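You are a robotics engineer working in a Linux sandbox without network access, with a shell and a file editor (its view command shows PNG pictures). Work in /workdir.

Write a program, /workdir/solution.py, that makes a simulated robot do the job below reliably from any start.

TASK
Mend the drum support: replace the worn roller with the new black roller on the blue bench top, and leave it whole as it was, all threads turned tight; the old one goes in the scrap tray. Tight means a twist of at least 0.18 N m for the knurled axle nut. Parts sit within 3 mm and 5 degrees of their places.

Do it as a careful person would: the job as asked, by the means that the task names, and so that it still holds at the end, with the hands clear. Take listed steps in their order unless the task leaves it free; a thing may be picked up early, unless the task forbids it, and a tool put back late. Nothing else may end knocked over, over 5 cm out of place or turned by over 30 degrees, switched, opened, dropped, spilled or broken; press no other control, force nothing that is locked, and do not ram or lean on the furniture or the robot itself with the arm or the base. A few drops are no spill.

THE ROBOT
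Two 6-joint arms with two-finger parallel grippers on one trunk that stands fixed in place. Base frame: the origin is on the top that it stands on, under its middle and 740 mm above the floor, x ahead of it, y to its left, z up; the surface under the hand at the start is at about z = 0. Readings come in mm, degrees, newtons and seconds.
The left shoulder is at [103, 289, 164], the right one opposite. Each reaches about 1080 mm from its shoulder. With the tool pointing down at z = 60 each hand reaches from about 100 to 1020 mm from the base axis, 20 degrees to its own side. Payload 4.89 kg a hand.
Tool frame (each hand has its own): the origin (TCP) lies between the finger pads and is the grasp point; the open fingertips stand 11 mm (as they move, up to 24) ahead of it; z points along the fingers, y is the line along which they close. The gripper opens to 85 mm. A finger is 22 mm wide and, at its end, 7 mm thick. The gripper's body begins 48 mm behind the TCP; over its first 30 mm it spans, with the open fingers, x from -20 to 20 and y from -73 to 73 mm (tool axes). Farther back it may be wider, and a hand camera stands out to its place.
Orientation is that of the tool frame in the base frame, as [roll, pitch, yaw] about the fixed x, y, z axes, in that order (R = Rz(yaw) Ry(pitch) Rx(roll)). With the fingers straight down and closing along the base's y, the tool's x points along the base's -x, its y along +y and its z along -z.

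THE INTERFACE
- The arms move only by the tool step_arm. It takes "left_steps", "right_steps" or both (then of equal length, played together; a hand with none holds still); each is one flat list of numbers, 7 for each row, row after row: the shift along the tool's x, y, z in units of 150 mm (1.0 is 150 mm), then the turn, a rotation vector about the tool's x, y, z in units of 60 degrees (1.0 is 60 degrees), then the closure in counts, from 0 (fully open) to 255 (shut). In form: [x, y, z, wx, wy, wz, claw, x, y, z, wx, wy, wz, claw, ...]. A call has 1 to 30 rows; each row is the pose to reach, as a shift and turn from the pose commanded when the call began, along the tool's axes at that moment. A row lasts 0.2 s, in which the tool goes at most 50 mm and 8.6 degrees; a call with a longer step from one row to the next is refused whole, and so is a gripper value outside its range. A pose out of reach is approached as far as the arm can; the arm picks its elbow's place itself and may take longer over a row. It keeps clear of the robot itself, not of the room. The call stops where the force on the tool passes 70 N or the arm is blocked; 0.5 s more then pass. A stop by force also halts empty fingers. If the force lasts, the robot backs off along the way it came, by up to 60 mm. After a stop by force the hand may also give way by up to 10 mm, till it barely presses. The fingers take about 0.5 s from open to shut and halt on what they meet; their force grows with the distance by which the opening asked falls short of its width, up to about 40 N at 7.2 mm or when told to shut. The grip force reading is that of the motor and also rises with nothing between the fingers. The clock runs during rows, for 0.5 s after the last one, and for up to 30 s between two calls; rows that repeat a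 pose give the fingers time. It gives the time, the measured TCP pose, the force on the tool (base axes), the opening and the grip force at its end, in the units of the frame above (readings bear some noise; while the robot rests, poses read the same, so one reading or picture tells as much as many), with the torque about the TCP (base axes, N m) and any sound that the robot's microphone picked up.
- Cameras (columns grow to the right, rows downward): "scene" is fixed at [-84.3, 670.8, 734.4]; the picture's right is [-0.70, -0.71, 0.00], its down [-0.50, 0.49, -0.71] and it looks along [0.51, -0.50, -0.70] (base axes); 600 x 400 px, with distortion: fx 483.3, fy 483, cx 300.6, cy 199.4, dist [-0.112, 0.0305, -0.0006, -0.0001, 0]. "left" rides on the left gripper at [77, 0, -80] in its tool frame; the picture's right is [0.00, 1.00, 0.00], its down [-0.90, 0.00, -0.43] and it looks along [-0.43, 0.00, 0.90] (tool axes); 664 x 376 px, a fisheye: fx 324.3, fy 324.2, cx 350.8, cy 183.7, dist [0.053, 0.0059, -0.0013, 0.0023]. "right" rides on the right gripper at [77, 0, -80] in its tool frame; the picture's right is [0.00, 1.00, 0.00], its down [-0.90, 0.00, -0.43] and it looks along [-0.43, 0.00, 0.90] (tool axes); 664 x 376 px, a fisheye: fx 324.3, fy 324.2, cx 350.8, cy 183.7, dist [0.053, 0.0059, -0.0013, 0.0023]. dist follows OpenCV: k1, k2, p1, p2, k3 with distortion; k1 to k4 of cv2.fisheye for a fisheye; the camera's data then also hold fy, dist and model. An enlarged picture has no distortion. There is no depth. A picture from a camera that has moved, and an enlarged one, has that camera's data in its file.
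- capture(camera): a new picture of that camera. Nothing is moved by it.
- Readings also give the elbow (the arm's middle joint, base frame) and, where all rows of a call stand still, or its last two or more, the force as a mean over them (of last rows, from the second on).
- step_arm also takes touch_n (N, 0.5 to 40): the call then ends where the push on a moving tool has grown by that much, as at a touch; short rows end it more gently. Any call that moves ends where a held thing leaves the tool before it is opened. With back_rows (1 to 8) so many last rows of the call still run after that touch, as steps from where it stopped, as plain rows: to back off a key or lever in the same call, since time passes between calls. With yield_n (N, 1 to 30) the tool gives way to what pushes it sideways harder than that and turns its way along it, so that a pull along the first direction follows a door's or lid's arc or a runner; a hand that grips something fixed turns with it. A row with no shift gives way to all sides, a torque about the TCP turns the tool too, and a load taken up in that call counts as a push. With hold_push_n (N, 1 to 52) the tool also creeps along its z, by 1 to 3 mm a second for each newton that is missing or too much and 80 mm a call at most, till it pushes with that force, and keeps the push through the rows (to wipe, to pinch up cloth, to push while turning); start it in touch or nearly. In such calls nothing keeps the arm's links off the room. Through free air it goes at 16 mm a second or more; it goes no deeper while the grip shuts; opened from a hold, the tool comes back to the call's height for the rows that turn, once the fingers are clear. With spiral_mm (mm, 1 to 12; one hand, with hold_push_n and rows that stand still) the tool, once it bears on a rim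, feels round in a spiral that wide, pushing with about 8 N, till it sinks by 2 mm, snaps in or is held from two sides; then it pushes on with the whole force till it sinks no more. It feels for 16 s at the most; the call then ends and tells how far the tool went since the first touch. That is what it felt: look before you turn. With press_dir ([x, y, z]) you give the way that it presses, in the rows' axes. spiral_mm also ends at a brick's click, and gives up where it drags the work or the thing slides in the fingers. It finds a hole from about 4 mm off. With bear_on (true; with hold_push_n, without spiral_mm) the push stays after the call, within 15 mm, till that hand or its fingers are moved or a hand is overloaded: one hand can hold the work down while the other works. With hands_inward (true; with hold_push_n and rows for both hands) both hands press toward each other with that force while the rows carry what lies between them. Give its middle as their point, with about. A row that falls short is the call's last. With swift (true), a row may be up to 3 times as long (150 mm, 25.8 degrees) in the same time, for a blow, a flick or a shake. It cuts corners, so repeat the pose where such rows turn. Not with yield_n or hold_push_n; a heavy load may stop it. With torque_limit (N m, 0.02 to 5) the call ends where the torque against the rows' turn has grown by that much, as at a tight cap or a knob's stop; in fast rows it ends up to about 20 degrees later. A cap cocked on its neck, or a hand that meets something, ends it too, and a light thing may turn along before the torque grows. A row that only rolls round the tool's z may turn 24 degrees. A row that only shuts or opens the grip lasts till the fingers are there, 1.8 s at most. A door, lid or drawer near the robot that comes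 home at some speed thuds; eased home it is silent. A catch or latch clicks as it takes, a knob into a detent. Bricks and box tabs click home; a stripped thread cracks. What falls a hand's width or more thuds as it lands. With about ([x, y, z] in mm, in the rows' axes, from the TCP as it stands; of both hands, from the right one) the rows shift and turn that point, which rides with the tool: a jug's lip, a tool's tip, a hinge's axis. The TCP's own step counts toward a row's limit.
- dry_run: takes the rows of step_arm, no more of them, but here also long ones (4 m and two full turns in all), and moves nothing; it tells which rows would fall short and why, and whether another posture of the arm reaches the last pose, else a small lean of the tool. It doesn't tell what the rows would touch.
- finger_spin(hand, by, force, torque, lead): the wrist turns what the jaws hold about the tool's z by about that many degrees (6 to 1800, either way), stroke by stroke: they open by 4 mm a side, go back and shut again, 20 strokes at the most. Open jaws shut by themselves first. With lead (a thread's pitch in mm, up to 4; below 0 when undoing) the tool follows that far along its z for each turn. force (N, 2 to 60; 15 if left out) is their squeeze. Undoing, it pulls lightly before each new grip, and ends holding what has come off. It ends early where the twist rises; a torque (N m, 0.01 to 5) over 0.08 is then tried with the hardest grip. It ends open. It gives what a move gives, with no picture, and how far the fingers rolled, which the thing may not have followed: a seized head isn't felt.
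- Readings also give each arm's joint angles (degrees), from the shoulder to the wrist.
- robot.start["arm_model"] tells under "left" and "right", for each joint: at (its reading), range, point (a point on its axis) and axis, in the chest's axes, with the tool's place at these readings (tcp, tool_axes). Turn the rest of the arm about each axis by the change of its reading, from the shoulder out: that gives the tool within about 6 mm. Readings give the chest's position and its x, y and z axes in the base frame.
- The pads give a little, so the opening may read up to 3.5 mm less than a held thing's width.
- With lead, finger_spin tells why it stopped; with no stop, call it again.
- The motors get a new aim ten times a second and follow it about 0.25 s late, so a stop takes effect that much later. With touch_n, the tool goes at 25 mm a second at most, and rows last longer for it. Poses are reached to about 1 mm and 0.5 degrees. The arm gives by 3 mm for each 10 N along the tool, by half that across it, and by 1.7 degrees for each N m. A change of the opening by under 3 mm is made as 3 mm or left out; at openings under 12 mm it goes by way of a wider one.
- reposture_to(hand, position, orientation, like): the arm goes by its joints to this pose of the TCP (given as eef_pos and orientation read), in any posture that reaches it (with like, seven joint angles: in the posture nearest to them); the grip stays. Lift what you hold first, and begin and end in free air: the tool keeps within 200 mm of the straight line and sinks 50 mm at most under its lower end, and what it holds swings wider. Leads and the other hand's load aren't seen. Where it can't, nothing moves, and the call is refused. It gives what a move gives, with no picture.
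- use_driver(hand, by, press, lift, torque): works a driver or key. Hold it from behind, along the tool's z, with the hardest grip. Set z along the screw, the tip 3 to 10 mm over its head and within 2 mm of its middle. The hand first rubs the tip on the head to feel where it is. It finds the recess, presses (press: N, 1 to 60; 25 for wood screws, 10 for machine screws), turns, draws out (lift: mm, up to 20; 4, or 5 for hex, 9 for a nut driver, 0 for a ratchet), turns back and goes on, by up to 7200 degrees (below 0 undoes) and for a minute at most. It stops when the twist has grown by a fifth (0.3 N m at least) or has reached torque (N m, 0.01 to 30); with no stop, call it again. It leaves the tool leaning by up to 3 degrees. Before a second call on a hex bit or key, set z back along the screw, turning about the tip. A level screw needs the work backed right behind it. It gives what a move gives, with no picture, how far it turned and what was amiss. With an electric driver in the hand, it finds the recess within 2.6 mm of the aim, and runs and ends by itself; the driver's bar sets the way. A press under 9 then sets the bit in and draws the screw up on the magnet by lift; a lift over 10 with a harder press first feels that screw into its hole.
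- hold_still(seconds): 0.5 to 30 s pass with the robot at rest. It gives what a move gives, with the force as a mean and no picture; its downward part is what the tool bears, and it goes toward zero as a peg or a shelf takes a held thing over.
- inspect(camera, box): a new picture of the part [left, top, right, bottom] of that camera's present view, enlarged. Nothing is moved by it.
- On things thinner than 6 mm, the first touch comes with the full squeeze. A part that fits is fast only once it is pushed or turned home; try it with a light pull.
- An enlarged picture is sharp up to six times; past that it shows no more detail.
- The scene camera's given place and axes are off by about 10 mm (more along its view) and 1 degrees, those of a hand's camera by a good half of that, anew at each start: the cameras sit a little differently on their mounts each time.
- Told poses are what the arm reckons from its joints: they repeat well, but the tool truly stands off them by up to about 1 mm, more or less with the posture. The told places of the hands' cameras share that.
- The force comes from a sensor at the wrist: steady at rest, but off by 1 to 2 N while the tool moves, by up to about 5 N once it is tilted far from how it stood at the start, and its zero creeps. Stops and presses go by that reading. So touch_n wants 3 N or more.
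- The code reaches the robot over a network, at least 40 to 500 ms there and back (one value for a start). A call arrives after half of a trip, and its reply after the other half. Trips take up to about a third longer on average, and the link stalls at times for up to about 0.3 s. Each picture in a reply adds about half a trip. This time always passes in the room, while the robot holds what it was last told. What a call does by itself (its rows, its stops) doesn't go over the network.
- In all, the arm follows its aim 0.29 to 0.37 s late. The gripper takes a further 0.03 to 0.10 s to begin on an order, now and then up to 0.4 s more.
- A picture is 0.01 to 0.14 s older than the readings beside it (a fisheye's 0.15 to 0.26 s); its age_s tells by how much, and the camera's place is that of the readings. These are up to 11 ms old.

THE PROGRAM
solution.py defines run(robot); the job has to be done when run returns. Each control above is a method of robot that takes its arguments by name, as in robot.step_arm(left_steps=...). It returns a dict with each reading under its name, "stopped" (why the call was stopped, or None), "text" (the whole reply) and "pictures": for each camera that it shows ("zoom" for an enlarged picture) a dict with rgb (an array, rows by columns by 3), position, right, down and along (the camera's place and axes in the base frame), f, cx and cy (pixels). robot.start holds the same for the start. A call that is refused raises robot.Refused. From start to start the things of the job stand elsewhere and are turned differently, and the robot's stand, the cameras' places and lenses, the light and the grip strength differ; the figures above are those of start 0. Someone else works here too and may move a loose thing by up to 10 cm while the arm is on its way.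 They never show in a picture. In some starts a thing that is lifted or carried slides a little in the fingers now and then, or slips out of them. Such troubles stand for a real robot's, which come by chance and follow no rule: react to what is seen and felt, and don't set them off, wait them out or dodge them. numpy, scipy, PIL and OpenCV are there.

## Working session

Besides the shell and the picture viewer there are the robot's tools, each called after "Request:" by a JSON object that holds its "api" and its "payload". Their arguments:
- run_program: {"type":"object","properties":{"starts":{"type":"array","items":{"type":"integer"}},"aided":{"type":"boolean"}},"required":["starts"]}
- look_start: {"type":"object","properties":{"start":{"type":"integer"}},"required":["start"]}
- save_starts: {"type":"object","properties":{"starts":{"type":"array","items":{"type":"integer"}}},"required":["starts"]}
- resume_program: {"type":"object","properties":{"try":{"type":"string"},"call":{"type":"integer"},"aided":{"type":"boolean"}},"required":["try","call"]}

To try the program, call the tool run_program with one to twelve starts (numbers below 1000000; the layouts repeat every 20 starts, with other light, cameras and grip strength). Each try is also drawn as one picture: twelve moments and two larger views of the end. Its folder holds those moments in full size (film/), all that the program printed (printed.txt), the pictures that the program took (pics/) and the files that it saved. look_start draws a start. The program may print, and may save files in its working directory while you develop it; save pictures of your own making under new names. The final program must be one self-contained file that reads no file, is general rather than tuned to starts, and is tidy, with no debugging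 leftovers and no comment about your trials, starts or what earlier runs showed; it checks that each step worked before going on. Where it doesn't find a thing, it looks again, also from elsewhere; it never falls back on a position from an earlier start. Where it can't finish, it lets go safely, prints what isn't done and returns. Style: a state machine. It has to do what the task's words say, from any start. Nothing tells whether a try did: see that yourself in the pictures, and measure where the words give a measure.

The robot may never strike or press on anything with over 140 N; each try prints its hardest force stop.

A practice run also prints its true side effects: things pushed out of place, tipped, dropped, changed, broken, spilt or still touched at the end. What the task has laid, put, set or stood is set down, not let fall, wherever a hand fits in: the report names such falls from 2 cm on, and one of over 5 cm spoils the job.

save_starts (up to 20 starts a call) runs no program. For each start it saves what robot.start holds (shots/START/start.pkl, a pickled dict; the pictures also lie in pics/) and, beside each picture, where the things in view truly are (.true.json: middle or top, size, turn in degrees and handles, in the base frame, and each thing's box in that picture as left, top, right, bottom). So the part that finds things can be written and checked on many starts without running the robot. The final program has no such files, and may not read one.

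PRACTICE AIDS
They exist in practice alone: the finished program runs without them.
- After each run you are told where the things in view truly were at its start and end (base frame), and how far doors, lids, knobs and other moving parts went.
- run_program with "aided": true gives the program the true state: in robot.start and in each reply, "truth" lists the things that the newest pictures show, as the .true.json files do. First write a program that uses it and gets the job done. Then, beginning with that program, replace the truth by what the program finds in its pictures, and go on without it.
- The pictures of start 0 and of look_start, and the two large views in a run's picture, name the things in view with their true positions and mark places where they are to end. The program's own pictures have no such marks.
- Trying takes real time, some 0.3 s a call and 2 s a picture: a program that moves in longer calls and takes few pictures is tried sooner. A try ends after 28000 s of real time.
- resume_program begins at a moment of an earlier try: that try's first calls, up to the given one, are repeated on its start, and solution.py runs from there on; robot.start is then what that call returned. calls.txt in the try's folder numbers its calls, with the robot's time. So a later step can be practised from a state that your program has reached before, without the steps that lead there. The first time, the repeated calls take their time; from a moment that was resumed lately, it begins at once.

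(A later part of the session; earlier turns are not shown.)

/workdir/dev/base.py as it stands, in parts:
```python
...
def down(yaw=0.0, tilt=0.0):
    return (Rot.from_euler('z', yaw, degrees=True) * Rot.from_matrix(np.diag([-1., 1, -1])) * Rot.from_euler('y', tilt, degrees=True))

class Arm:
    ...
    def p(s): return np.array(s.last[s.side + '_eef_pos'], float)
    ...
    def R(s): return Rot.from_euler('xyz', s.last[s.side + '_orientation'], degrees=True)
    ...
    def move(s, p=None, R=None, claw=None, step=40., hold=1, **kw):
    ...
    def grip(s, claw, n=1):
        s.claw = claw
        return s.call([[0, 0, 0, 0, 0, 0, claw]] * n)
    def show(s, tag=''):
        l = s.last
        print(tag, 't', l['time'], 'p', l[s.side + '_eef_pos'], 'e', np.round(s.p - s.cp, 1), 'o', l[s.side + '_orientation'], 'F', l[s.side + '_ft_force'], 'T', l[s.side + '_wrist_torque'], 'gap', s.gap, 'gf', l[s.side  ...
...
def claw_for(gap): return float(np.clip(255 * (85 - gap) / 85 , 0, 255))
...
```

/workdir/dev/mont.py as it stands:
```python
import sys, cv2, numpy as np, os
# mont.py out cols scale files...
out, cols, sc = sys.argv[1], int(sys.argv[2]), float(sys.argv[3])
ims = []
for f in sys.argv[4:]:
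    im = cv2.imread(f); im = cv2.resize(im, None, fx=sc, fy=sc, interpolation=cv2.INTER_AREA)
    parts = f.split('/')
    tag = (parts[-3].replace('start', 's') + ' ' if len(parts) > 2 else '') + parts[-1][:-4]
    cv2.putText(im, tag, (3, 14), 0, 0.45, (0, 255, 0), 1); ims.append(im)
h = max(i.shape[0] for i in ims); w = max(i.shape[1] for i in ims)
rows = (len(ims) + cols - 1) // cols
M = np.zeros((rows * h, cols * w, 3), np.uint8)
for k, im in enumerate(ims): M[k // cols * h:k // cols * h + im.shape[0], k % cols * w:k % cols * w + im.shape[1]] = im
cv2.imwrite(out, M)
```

View /workdir/tmp/m.png

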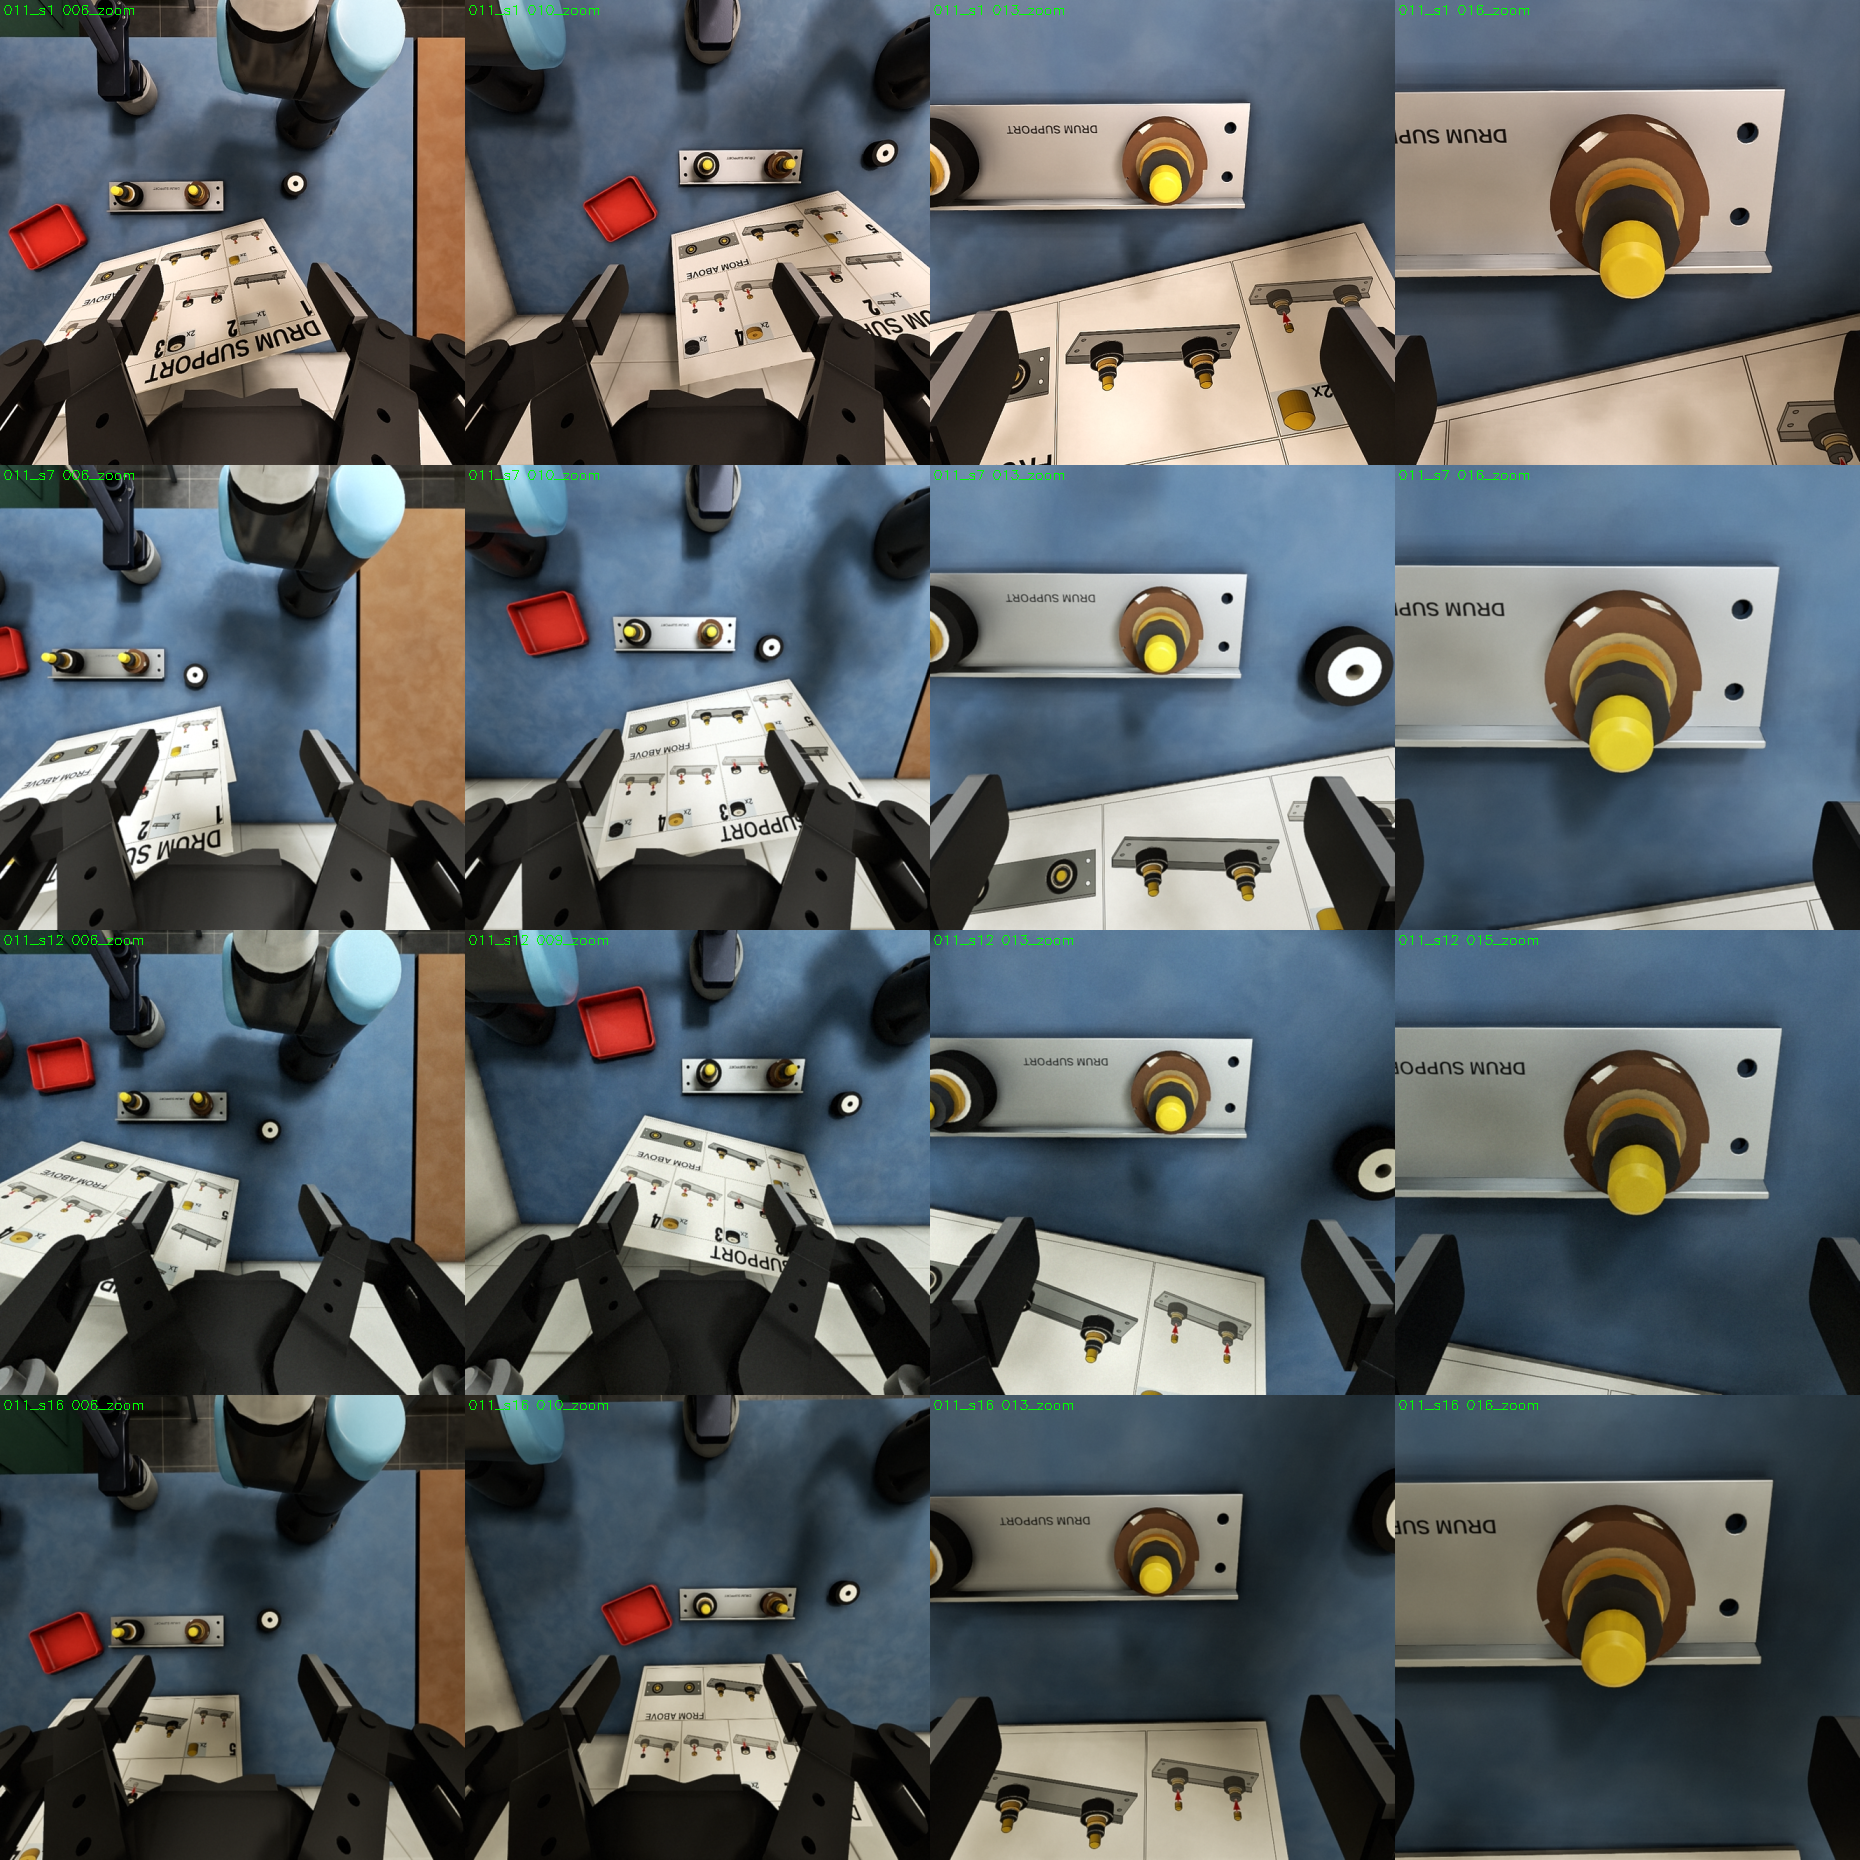

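```bash
cd /workdir/dev; cat > e11.py <<'EOF'
def run(robot):
    L = Arm(robot, 'left'); R = Arm(robot, 'right')
    A = np.array([t for t in robot.start['truth'] if t['name'] == 'worn roller'][0]['centre']); A[2] = 0
    up = lambda z, P=A: P + [0, 0, z]
    D = down(0)
    pic = robot.start['pictures']['left']
    def look(h, v=0, cam='left'):
        f, cx, cy = pic['f'], pic['cx'], pic['cy']
        box = [max(0, cx - h * f), max(0, cy + (v - h) * f), min(664, cx + h * f), min(376, cy + (v + h) * f)]
        r = robot.inspect(camera=cam, box=[int(b) for b in box])
    R.move([R.p[0], R.p[1], 400], D); R.move([380, -300, 400], D)
    L.last = R.last
    L.move([L.p[0], L.p[1], 400], D)
    L.move([350, 190, 380], down(0, 12)); look(0.8)
    L.move([340, -40, 380], down(0, 12)); look(0.8)
    L.move(up(220), D); look(0.4)
    L.move(up(135), D); look(0.4)
    L.move(up(135), down(80)); look(0.4)
    L.move(up(135), D)
    L.move(up(135), down(-100)); look(0.4)
    if A[0] == 352 and A[1] == 50 and abs(robot.start['left_eef_pos'][0] - 546.6) < 3:
        L.move(up(330), D); L.move([380, 250, 330], D)
        R.move([380, -150, 370], down(90)); R.move([380, -150, 370], down(90, -64.5)); look(0.4, cam='right'); L.show()
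        L.move([380, 250, 330], down(90)); look(0.4, cam='right'); L.show()
        L.grip(claw_for(30)); look(0.4, cam='right'); L.show()
EOF
cat base.py e11.py > ../solution.py
```

```text
(no output)
```

Request:
{"api": "run_program", "payload": {"starts": [2,23,24,25,26,33,34,39], "aided": true}}

```text
start 2: the program ran to its end; ended at 40 s after 25 calls; force stops 0; side effects: none; picture: runs/012_start2/film.png
truly, at the start (base frame, mm): black roller middle [370.0, 249.0, 13.0], turned 89.0 degrees; keeper ring middle [352.0, 50.0, 48.0], turned -90.0 degrees; black roller middle [352.0, -110.0, 29.0], turned -90.0 degrees; keeper ring middle [352.0, -110.0, 48.0], turned -90.0 degrees; knurled axle nut middle [352.0, 50.0, 60.0], turned -90.0 degrees; fluff cap middle [352.0, 50.0, 79.0], turned -90.0 degrees; knurled axle nut middle [352.0, -110.0, 60.0], turned -90.0 degrees; fluff cap middle [352.0, -110.0, 79.0], turned -90.0 degrees; worn roller middle [352.0, 50.0, 29.0], turned -90.0 degrees; drum scrap top [226.0, -297.0, 4.0], turned -94.0 degrees; leaflet middle [596.0, -108.0, 133.0], turned -89.0 degrees; drum support bracket middle [354.0, -30.0, 40.0], turned -90.0 degrees
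truly, at the end (base frame, mm): black roller middle [370.0, 249.0, 13.0], turned 89.0 degrees; keeper ring middle [352.0, 50.0, 48.0], turned -90.0 degrees; black roller middle [352.0, -110.0, 29.0], turned -90.0 degrees; keeper ring middle [352.0, -110.0, 48.0], turned -90.0 degrees; knurled axle nut middle [352.0, 50.0, 60.0], turned -90.0 degrees; fluff cap middle [352.0, 50.0, 79.0], turned -90.0 degrees; knurled axle nut middle [352.0, -110.0, 60.0], turned -90.0 degrees; fluff cap middle [352.0, -110.0, 79.0], turned -90.0 degrees; worn roller middle [352.0, 50.0, 29.0], turned -90.0 degrees; drum scrap top [226.0, -297.0, 4.0], turned -94.0 degrees; leaflet middle [596.0, -108.0, 133.0], turned -89.0 degrees; drum support bracket middle [354.0, -30.0, 40.0], turned -90.0 degrees; scrap tray middle [226.0, -297.0, 14.0], turned -94.0 degrees
 t 28.7 p [379.9, 250.1, 329.3] e [-0.1  0.1 -0.7] o [-180.0, 0.1, -180.0] F [0.7, -0.6, -0.4] T [0.08, 0.11, 0.01] gap 85.1 gf 0.0 j6 6.2  
 t 38.2 p [380.1, 250.1, 329.6] e [ 0.1  0.1 -0.4] o [179.9, 0.1, -90.2] F [-0.1, -0.3, 0.5] T [0.04, 0.0, 0.01] gap 85.1 gf 0.1 j6 96.1  
 t 39.6 p [380.1, 250.1, 329.6] e [ 0.1  0.1 -0.4] o [179.9, 0.1, -90.2] F [0.1, -0.5, 0.3] T [0.07, 0.02, 0.01] gap 30.0 gf 0.0 j6 96.1

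start 23: the program ran to its end; ended at 23 s after 16 calls; force stops 0; side effects: none; picture: runs/012_start23/film.png
truly, at the start (base frame, mm): black roller middle [172.0, 27.0, 13.0], turned 10.0 degrees; keeper ring middle [302.0, 50.0, 48.0], turned -90.0 degrees; black roller middle [302.0, -110.0, 29.0], turned -90.0 degrees; keeper ring middle [302.0, -110.0, 48.0], turned -90.0 degrees; knurled axle nut middle [302.0, 50.0, 60.0], turned -90.0 degrees; fluff cap middle [302.0, 50.0, 79.0], turned -90.0 degrees; knurled axle nut middle [302.0, -110.0, 60.0], turned -90.0 degrees; fluff cap middle [302.0, -110.0, 79.0], turned -90.0 degrees; worn roller middle [302.0, 50.0, 29.0], turned -90.0 degrees; drum scrap top [433.0, -287.0, 4.0], turned -64.0 degrees; leaflet middle [473.0, 71.0, 133.0], turned -92.0 degrees; scrap tray middle [433.0, -287.0, 14.0], turned -64.0 degrees; drum support bracket middle [304.0, -30.0, 40.0], turned -90.0 degrees
truly, at the end (base frame, mm): black roller middle [172.0, 27.0, 13.0], turned 10.0 degrees; keeper ring middle [302.0, 50.0, 48.0], turned -90.0 degrees; black roller middle [302.0, -110.0, 29.0], turned -90.0 degrees; keeper ring middle [302.0, -110.0, 48.0], turned -90.0 degrees; knurled axle nut middle [302.0, 50.0, 60.0], turned -90.0 degrees; fluff cap middle [302.0, 50.0, 79.0], turned -90.0 degrees; knurled axle nut middle [302.0, -110.0, 60.0], turned -90.0 degrees; fluff cap middle [302.0, -110.0, 79.0], turned -90.0 degrees; worn roller middle [302.0, 50.0, 29.0], turned -90.0 degrees; drum scrap top [433.0, -287.0, 4.0], turned -64.0 degrees; drum support bracket middle [304.0, -30.0, 40.0], turned -90.0 degrees; leaflet middle [473.0, 71.0, 133.0], turned -92.0 degrees; scrap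 tray middle [433.0, -287.0, 14.0], turned -64.0 degrees

start 24: the program ran to its end; ended at 26 s after 16 calls; force stops 0; side effects: none; picture: runs/012_start24/film.png
truly, at the start (base frame, mm): black roller middle [208.0, 282.0, 13.0], turned 150.0 degrees; keeper ring middle [252.0, 150.0, 48.0], turned -90.0 degrees; black roller middle [252.0, -10.0, 29.0], turned -90.0 degrees; keeper ring middle [252.0, -10.0, 48.0], turned -90.0 degrees; knurled axle nut middle [252.0, 150.0, 60.0], turned -90.0 degrees; fluff cap middle [252.0, 150.0, 79.0], turned -90.0 degrees; knurled axle nut middle [252.0, -10.0, 60.0], turned -90.0 degrees; fluff cap middle [252.0, -10.0, 79.0], turned -90.0 degrees; worn roller middle [252.0, 150.0, 29.0], turned -90.0 degrees; drum scrap top [343.0, -217.0, 4.0], turned -51.0 degrees; leaflet middle [459.0, 121.0, 133.0], turned -89.0 degrees; scrap tray middle [343.0, -217.0, 14.0], turned -51.0 degrees
truly, at the end (base frame, mm): black roller middle [208.0, 282.0, 13.0], turned 150.0 degrees; keeper ring middle [252.0, 150.0, 48.0], turned -90.0 degrees; black roller middle [252.0, -10.0, 29.0], turned -90.0 degrees; keeper ring middle [252.0, -10.0, 48.0], turned -90.0 degrees; knurled axle nut middle [252.0, 150.0, 60.0], turned -90.0 degrees; fluff cap middle [252.0, 150.0, 79.0], turned -90.0 degrees; knurled axle nut middle [252.0, -10.0, 60.0], turned -90.0 degrees; fluff cap middle [252.0, -10.0, 79.0], turned -90.0 degrees; worn roller middle [252.0, 150.0, 29.0], turned -90.0 degrees; drum scrap top [343.0, -217.0, 4.0], turned -51.0 degrees; drum support bracket middle [254.0, 70.0, 40.0], turned -90.0 degrees; leaflet middle [459.0, 121.0, 133.0], turned -89.0 degrees; scrap tray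 middle [343.0, -217.0, 14.0], turned -51.0 degrees

start 25: the program ran to its end; ended at 25 s after 16 calls; force stops 0; side effects: none; picture: runs/012_start25/film.png
truly, at the start (base frame, mm): black roller middle [295.0, 327.0, 13.0], turned -31.0 degrees; keeper ring middle [352.0, 100.0, 48.0], turned -90.0 degrees; black roller middle [352.0, -60.0, 29.0], turned -90.0 degrees; keeper ring middle [352.0, -60.0, 48.0], turned -90.0 degrees; knurled axle nut middle [352.0, 100.0, 60.0], turned -90.0 degrees; fluff cap middle [352.0, 100.0, 79.0], turned -90.0 degrees; knurled axle nut middle [352.0, -60.0, 60.0], turned -90.0 degrees; fluff cap middle [352.0, -60.0, 79.0], turned -90.0 degrees; worn roller middle [352.0, 100.0, 29.0], turned -90.0 degrees; drum scrap top [340.0, -250.0, 4.0], turned -60.0 degrees; leaflet middle [595.0, 7.0, 133.0], turned -90.0 degrees; scrap tray middle [340.0, -250.0, 14.0], turned -60.0 degrees; drum support bracket middle [354.0, 20.0, 40.0], turned -90.0 degrees
truly, at the end (base frame, mm): black roller middle [295.0, 327.0, 13.0], turned -31.0 degrees; keeper ring middle [352.0, 100.0, 48.0], turned -90.0 degrees; black roller middle [352.0, -60.0, 29.0], turned -90.0 degrees; keeper ring middle [352.0, -60.0, 48.0], turned -90.0 degrees; knurled axle nut middle [352.0, 100.0, 60.0], turned -90.0 degrees; fluff cap middle [352.0, 100.0, 79.0], turned -90.0 degrees; knurled axle nut middle [352.0, -60.0, 60.0], turned -90.0 degrees; fluff cap middle [352.0, -60.0, 79.0], turned -90.0 degrees; worn roller middle [352.0, 100.0, 29.0], turned -90.0 degrees; drum scrap top [340.0, -250.0, 4.0], turned -60.0 degrees; drum support bracket middle [354.0, 20.0, 40.0], turned -90.0 degrees; leaflet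 middle [595.0, 7.0, 133.0], turned -90.0 degrees; scrap tray middle [340.0, -250.0, 14.0], turned -60.0 degrees

start 26: the program ran to its end; ended at 29 s after 16 calls; force stops 0; side effects: none; picture: runs/012_start26/film.png
truly, at the start (base frame, mm): black roller middle [251.0, -32.0, 13.0], turned -117.0 degrees; keeper ring middle [352.0, 100.0, 48.0], turned -90.0 degrees; black roller middle [352.0, -60.0, 29.0], turned -90.0 degrees; keeper ring middle [352.0, -60.0, 48.0], turned -90.0 degrees; knurled axle nut middle [352.0, 100.0, 60.0], turned -90.0 degrees; fluff cap middle [352.0, 100.0, 79.0], turned -90.0 degrees; knurled axle nut middle [352.0, -60.0, 60.0], turned -90.0 degrees; fluff cap middle [352.0, -60.0, 79.0], turned -90.0 degrees; worn roller middle [352.0, 100.0, 29.0], turned -90.0 degrees; drum scrap top [442.0, -280.0, 4.0], turned -83.0 degrees; leaflet middle [609.0, 108.0, 133.0], turned -87.0 degrees; scrap tray middle [442.0, -280.0, 14.0], turned -83.0 degrees; drum support bracket middle [354.0, 20.0, 40.0], turned -90.0 degrees
truly, at the end (base frame, mm): black roller middle [251.0, -32.0, 13.0], turned -117.0 degrees; keeper ring middle [352.0, 100.0, 48.0], turned -90.0 degrees; black roller middle [352.0, -60.0, 29.0], turned -90.0 degrees; keeper ring middle [352.0, -60.0, 48.0], turned -90.0 degrees; knurled axle nut middle [352.0, 100.0, 60.0], turned -90.0 degrees; fluff cap middle [352.0, 100.0, 79.0], turned -90.0 degrees; knurled axle nut middle [352.0, -60.0, 60.0], turned -90.0 degrees; fluff cap middle [352.0, -60.0, 79.0], turned -90.0 degrees; worn roller middle [352.0, 100.0, 29.0], turned -90.0 degrees; drum scrap top [442.0, -280.0, 4.0], turned -83.0 degrees; drum support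 bracket middle [354.0, 20.0, 40.0], turned -90.0 degrees; leaflet middle [609.0, 108.0, 133.0], turned -87.0 degrees; scrap tray middle [442.0, -280.0, 14.0], turned -83.0 degrees

start 33: the program ran to its end; ended at 25 s after 16 calls; force stops 0; side effects: none; picture: runs/012_start33/film.png
truly, at the start (base frame, mm): black roller middle [512.0, 208.0, 13.0], turned 39.0 degrees; keeper ring middle [352.0, 100.0, 48.0], turned -90.0 degrees; black roller middle [352.0, -60.0, 29.0], turned -90.0 degrees; keeper ring middle [352.0, -60.0, 48.0], turned -90.0 degrees; knurled axle nut middle [352.0, 100.0, 60.0], turned -90.0 degrees; fluff cap middle [352.0, 100.0, 79.0], turned -90.0 degrees; knurled axle nut middle [352.0, -60.0, 60.0], turned -90.0 degrees; fluff cap middle [352.0, -60.0, 79.0], turned -90.0 degrees; worn roller middle [352.0, 100.0, 29.0], turned -90.0 degrees; drum scrap top [272.0, -282.0, 4.0], turned -95.0 degrees; leaflet middle [579.0, -67.0, 133.0], turned -86.0 degrees; scrap tray middle [272.0, -282.0, 14.0], turned -95.0 degrees; drum support bracket middle [354.0, 20.0, 40.0], turned -90.0 degrees
truly, at the end (base frame, mm): black roller middle [512.0, 208.0, 13.0], turned 39.0 degrees; keeper ring middle [352.0, 100.0, 48.0], turned -90.0 degrees; black roller middle [352.0, -60.0, 29.0], turned -90.0 degrees; keeper ring middle [352.0, -60.0, 48.0], turned -90.0 degrees; knurled axle nut middle [352.0, 100.0, 60.0], turned -90.0 degrees; fluff cap middle [352.0, 100.0, 79.0], turned -90.0 degrees; knurled axle nut middle [352.0, -60.0, 60.0], turned -90.0 degrees; fluff cap middle [352.0, -60.0, 79.0], turned -90.0 degrees; worn roller middle [352.0, 100.0, 29.0], turned -90.0 degrees; drum scrap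 top [272.0, -282.0, 4.0], turned -95.0 degrees; drum support bracket middle [354.0, 20.0, 40.0], turned -90.0 degrees; leaflet middle [579.0, -67.0, 133.0], turned -86.0 degrees; scrap tray middle [272.0, -282.0, 14.0], turned -95.0 degrees

start 34: the program ran to its end; ended at 23 s after 16 calls; force stops 0; side effects: none; picture: runs/012_start34/film.png
truly, at the start (base frame, mm): black roller middle [393.0, 227.0, 13.0], turned -32.0 degrees; keeper ring middle [252.0, 100.0, 48.0], turned -90.0 degrees; black roller middle [252.0, -60.0, 29.0], turned -90.0 degrees; keeper ring middle [252.0, -60.0, 48.0], turned -90.0 degrees; knurled axle nut middle [252.0, 100.0, 60.0], turned -90.0 degrees; fluff cap middle [252.0, 100.0, 79.0], turned -90.0 degrees; knurled axle nut middle [252.0, -60.0, 60.0], turned -90.0 degrees; fluff cap middle [252.0, -60.0, 79.0], turned -90.0 degrees; worn roller middle [252.0, 100.0, 29.0], turned -90.0 degrees; drum scrap top [183.0, -255.0, 4.0], turned -71.0 degrees; leaflet middle [490.0, -90.0, 133.0], turned -79.0 degrees; scrap tray middle [183.0, -255.0, 14.0], turned -71.0 degrees; drum support bracket middle [254.0, 20.0, 40.0], turned -90.0 degrees
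truly, at the end (base frame, mm): black roller middle [393.0, 227.0, 13.0], turned -32.0 degrees; keeper ring middle [252.0, 100.0, 48.0], turned -90.0 degrees; black roller middle [252.0, -60.0, 29.0], turned -90.0 degrees; keeper ring middle [252.0, -60.0, 48.0], turned -90.0 degrees; knurled axle nut middle [252.0, 100.0, 60.0], turned -90.0 degrees; fluff cap middle [252.0, 100.0, 79.0], turned -90.0 degrees; knurled axle nut middle [252.0, -60.0, 60.0], turned -90.0 degrees; fluff cap middle [252.0, -60.0, 79.0], turned -90.0 degrees; worn roller middle [252.0, 100.0, 29.0], turned -90.0 degrees; drum scrap top [183.0, -255.0, 4.0], turned -71.0 degrees; drum support bracket middle [254.0, 20.0, 40.0], turned -90.0 degrees; leaflet middle [490.0, -90.0, 133.0], turned -79.0 degrees; scrap tray middle [183.0, -255.0, 14.0], turned -71.0 degrees

start 39: the program ran to its end; ended at 28 s after 16 calls; force stops 0; side effects: none; picture: runs/012_start39/film.png
truly, at the start (base frame, mm): black roller middle [92.0, 241.0, 13.0], turned 144.0 degrees; keeper ring middle [252.0, 150.0, 48.0], turned -90.0 degrees; black roller middle [252.0, -10.0, 29.0], turned -90.0 degrees; keeper ring middle [252.0, -10.0, 48.0], turned -90.0 degrees; knurled axle nut middle [252.0, 150.0, 60.0], turned -90.0 degrees; fluff cap middle [252.0, 150.0, 79.0], turned -90.0 degrees; knurled axle nut middle [252.0, -10.0, 60.0], turned -90.0 degrees; fluff cap middle [252.0, -10.0, 79.0], turned -90.0 degrees; worn roller middle [252.0, 150.0, 29.0], turned -90.0 degrees; drum scrap top [157.0, -197.0, 4.0], turned -95.0 degrees; leaflet middle [494.0, -64.0, 133.0], turned -84.0 degrees; drum support bracket middle [254.0, 70.0, 40.0], turned -90.0 degrees
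truly, at the end (base frame, mm): black roller middle [92.0, 241.0, 13.0], turned 144.0 degrees; keeper ring middle [252.0, 150.0, 48.0], turned -90.0 degrees; black roller middle [252.0, -10.0, 29.0], turned -90.0 degrees; keeper ring middle [252.0, -10.0, 48.0], turned -90.0 degrees; knurled axle nut middle [252.0, 150.0, 60.0], turned -90.0 degrees; fluff cap middle [252.0, 150.0, 79.0], turned -90.0 degrees; knurled axle nut middle [252.0, -10.0, 60.0], turned -90.0 degrees; fluff cap middle [252.0, -10.0, 79.0], turned -90.0 degrees; worn roller middle [252.0, 150.0, 29.0], turned -90.0 degrees; drum scrap top [157.0, -197.0, 4.0], turned -95.0 degrees; drum support bracket middle [254.0, 70.0, 40.0], turned -90.0 degrees; leaflet middle [494.0, -64.0, 133.0], turned -84.0 degrees; scrap tray middle [157.0, -197.0, 14.0], turned -95.0 degrees
```

```bash
cd /workdir; python3 dev/mont.py tmp/m.png 3 0.9 $(ls runs/012_start2/pics/*zoom.png | tail -3); for f in $(ls runs/012_start2/pics/*zoom.json | tail -3); do cat $f; echo; done
```

```text
{"position": [380.7, -254.7, 335.2], "right": [-1.0, -0.0011, 0.0016], "down": [0.0016, -0.0003, 1.0], "along": [-0.0011, 1.0, 0.0003], "f": 752.9, "cx": 332.7, "cy": 333.9, "age_s": 0.216}
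{"position": [380.6, -254.7, 335.3], "right": [-1.0, -0.0017, 0.0016], "down": [0.0016, 0.0004, 1.0], "along": [-0.0017, 1.0, -0.0004], "f": 752.9, "cx": 332.7, "cy": 333.9, "age_s": 0.22}
{"position": [380.6, -254.7, 335.3], "right": [-1.0, -0.0017, 0.0016], "down": [0.0016, 0.0004, 1.0], "along": [-0.0017, 1.0, -0.0004], "f": 752.9, "cx": 332.7, "cy": 333.9, "age_s": 0.212}
```

View /workdir/tmp/m.png

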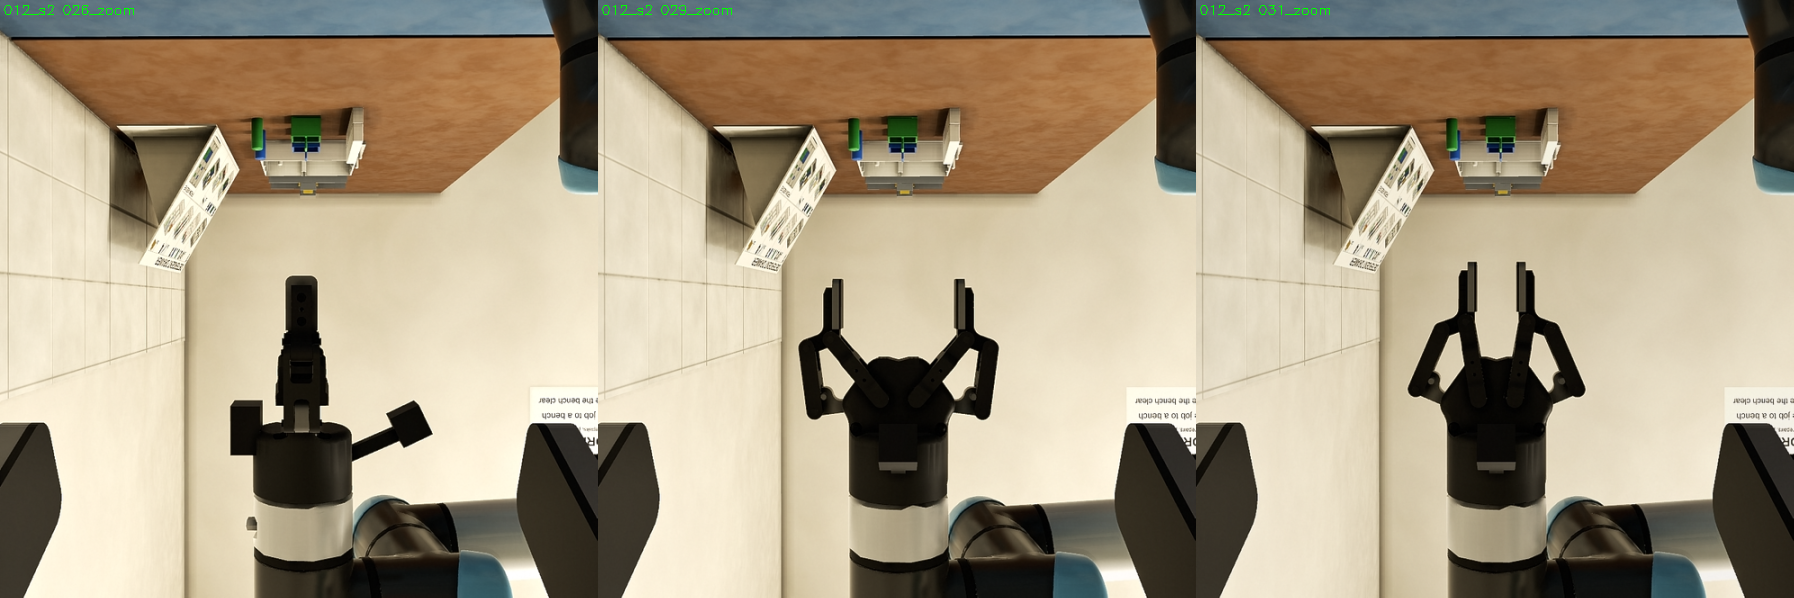

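```bash
cd /workdir/dev; cat > data.py <<'EOF'
import json, glob, cv2, numpy as np
def load(f):
    d = json.load(open(f[:-4] + '.json'))
    d = {k: (np.array(v) if isinstance(v, list) else v) for k, v in d.items()}
    d['rgb'] = cv2.imread(f)[:, :, ::-1].copy(); d['file'] = f
    return d
def zooms(run): return [load(f) for f in sorted(glob.glob(f'/workdir/runs/{run}/pics/*zoom.png'))]
def layout(n):
    t = json.load(open(f'/workdir/shots/{n % 20}/pics/000_scene.true.json'))['things']
    g = lambda name, k=0: [x for x in t if x['name'] == name][k]
    new = [x for x in t if x['name'] == 'black roller' and x['centre'][2] < 20][0]
    return dict(worn=np.array(g('worn roller')['centre']), new=np.array(new['centre']), tray=np.array(g('drum scrap')['top']), tray_yaw=g('drum scrap')['yaw'], leaflet=np.array(g('leaflet')['centre']), leaflet_yaw=g('leaflet')['yaw'])
EOF
python3 - <<'EOF'
from data import *
ims=[]
for run,n in [('011_start1',1),('011_start12',12),('012_start23',23),('012_start33',33),('012_start39',39),('012_start34',34)]:
    p=zooms(run)[1]; L=layout(n)
    X,Y=np.meshgrid(np.arange(-100,850,2.),np.arange(-750,650,2.),indexing='ij')
    P=np.stack([X,Y,0*X],-1)-p['position']
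    z=P@p['along']; u=P@p['right']/z*p['f']+p['cx']; v=P@p['down']/z*p['f']+p['cy']
    im=cv2.remap(p['rgb'][:,:,::-1],u.astype('f4'),v.astype('f4'),cv2.INTER_LINEAR)
    pt=lambda q:(int((q[1]+750)/2),int((q[0]+100)/2))
    a=np.radians(L['leaflet_yaw']); e=np.array([np.cos(a),np.sin(a)]); d=np.array([-e[1],e[0]])
    q=[L['leaflet'][:2]+e*i*210+d*j*96.5 for i,j in((1,1),(1,-1),(-1,-1),(-1,1))]
    cv2.polylines(im,[np.array([pt(x) for x in q])],True,(0,255,0),1)
    cv2.line(im,pt([L['worn'][0]+400,-750]),pt([L['worn'][0]+400,650]),(0,0,255),1)
    cv2.line(im,pt([-100,L['worn'][1]-690]),pt([850,L['worn'][1]-690]),(0,0,255),1)
    ims.append(im)
cv2.imwrite('../tmp/m.png',np.vstack([np.hstack(ims[i:i+2]) for i in (0,2,4)]))
ims=[]
for run in ['011_start1','011_start7','011_start12','011_start16','012_start25','012_start34']:
    for k in (3,4,5):
        p=zooms(run)[k]; L=layout(int(run.split('start')[1]))
        P=np.array([L['worn'][0]-0,L['worn'][1]+47,2])-p['position']; z=P@p['along']; u=P@p['right']/z*p['f']+p['cx']; v=P@p['down']/z*p['f']+p['cy']
        ims.append(cv2.getRectSubPix(p['rgb'][:,:,::-1].copy(),(260,260),(u,v)))
cv2.imwrite('../tmp/m2.png',np.vstack([np.hstack(ims[i:i+6]) for i in (0,6,12)]))
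EOF
```

```text
(no output)
```

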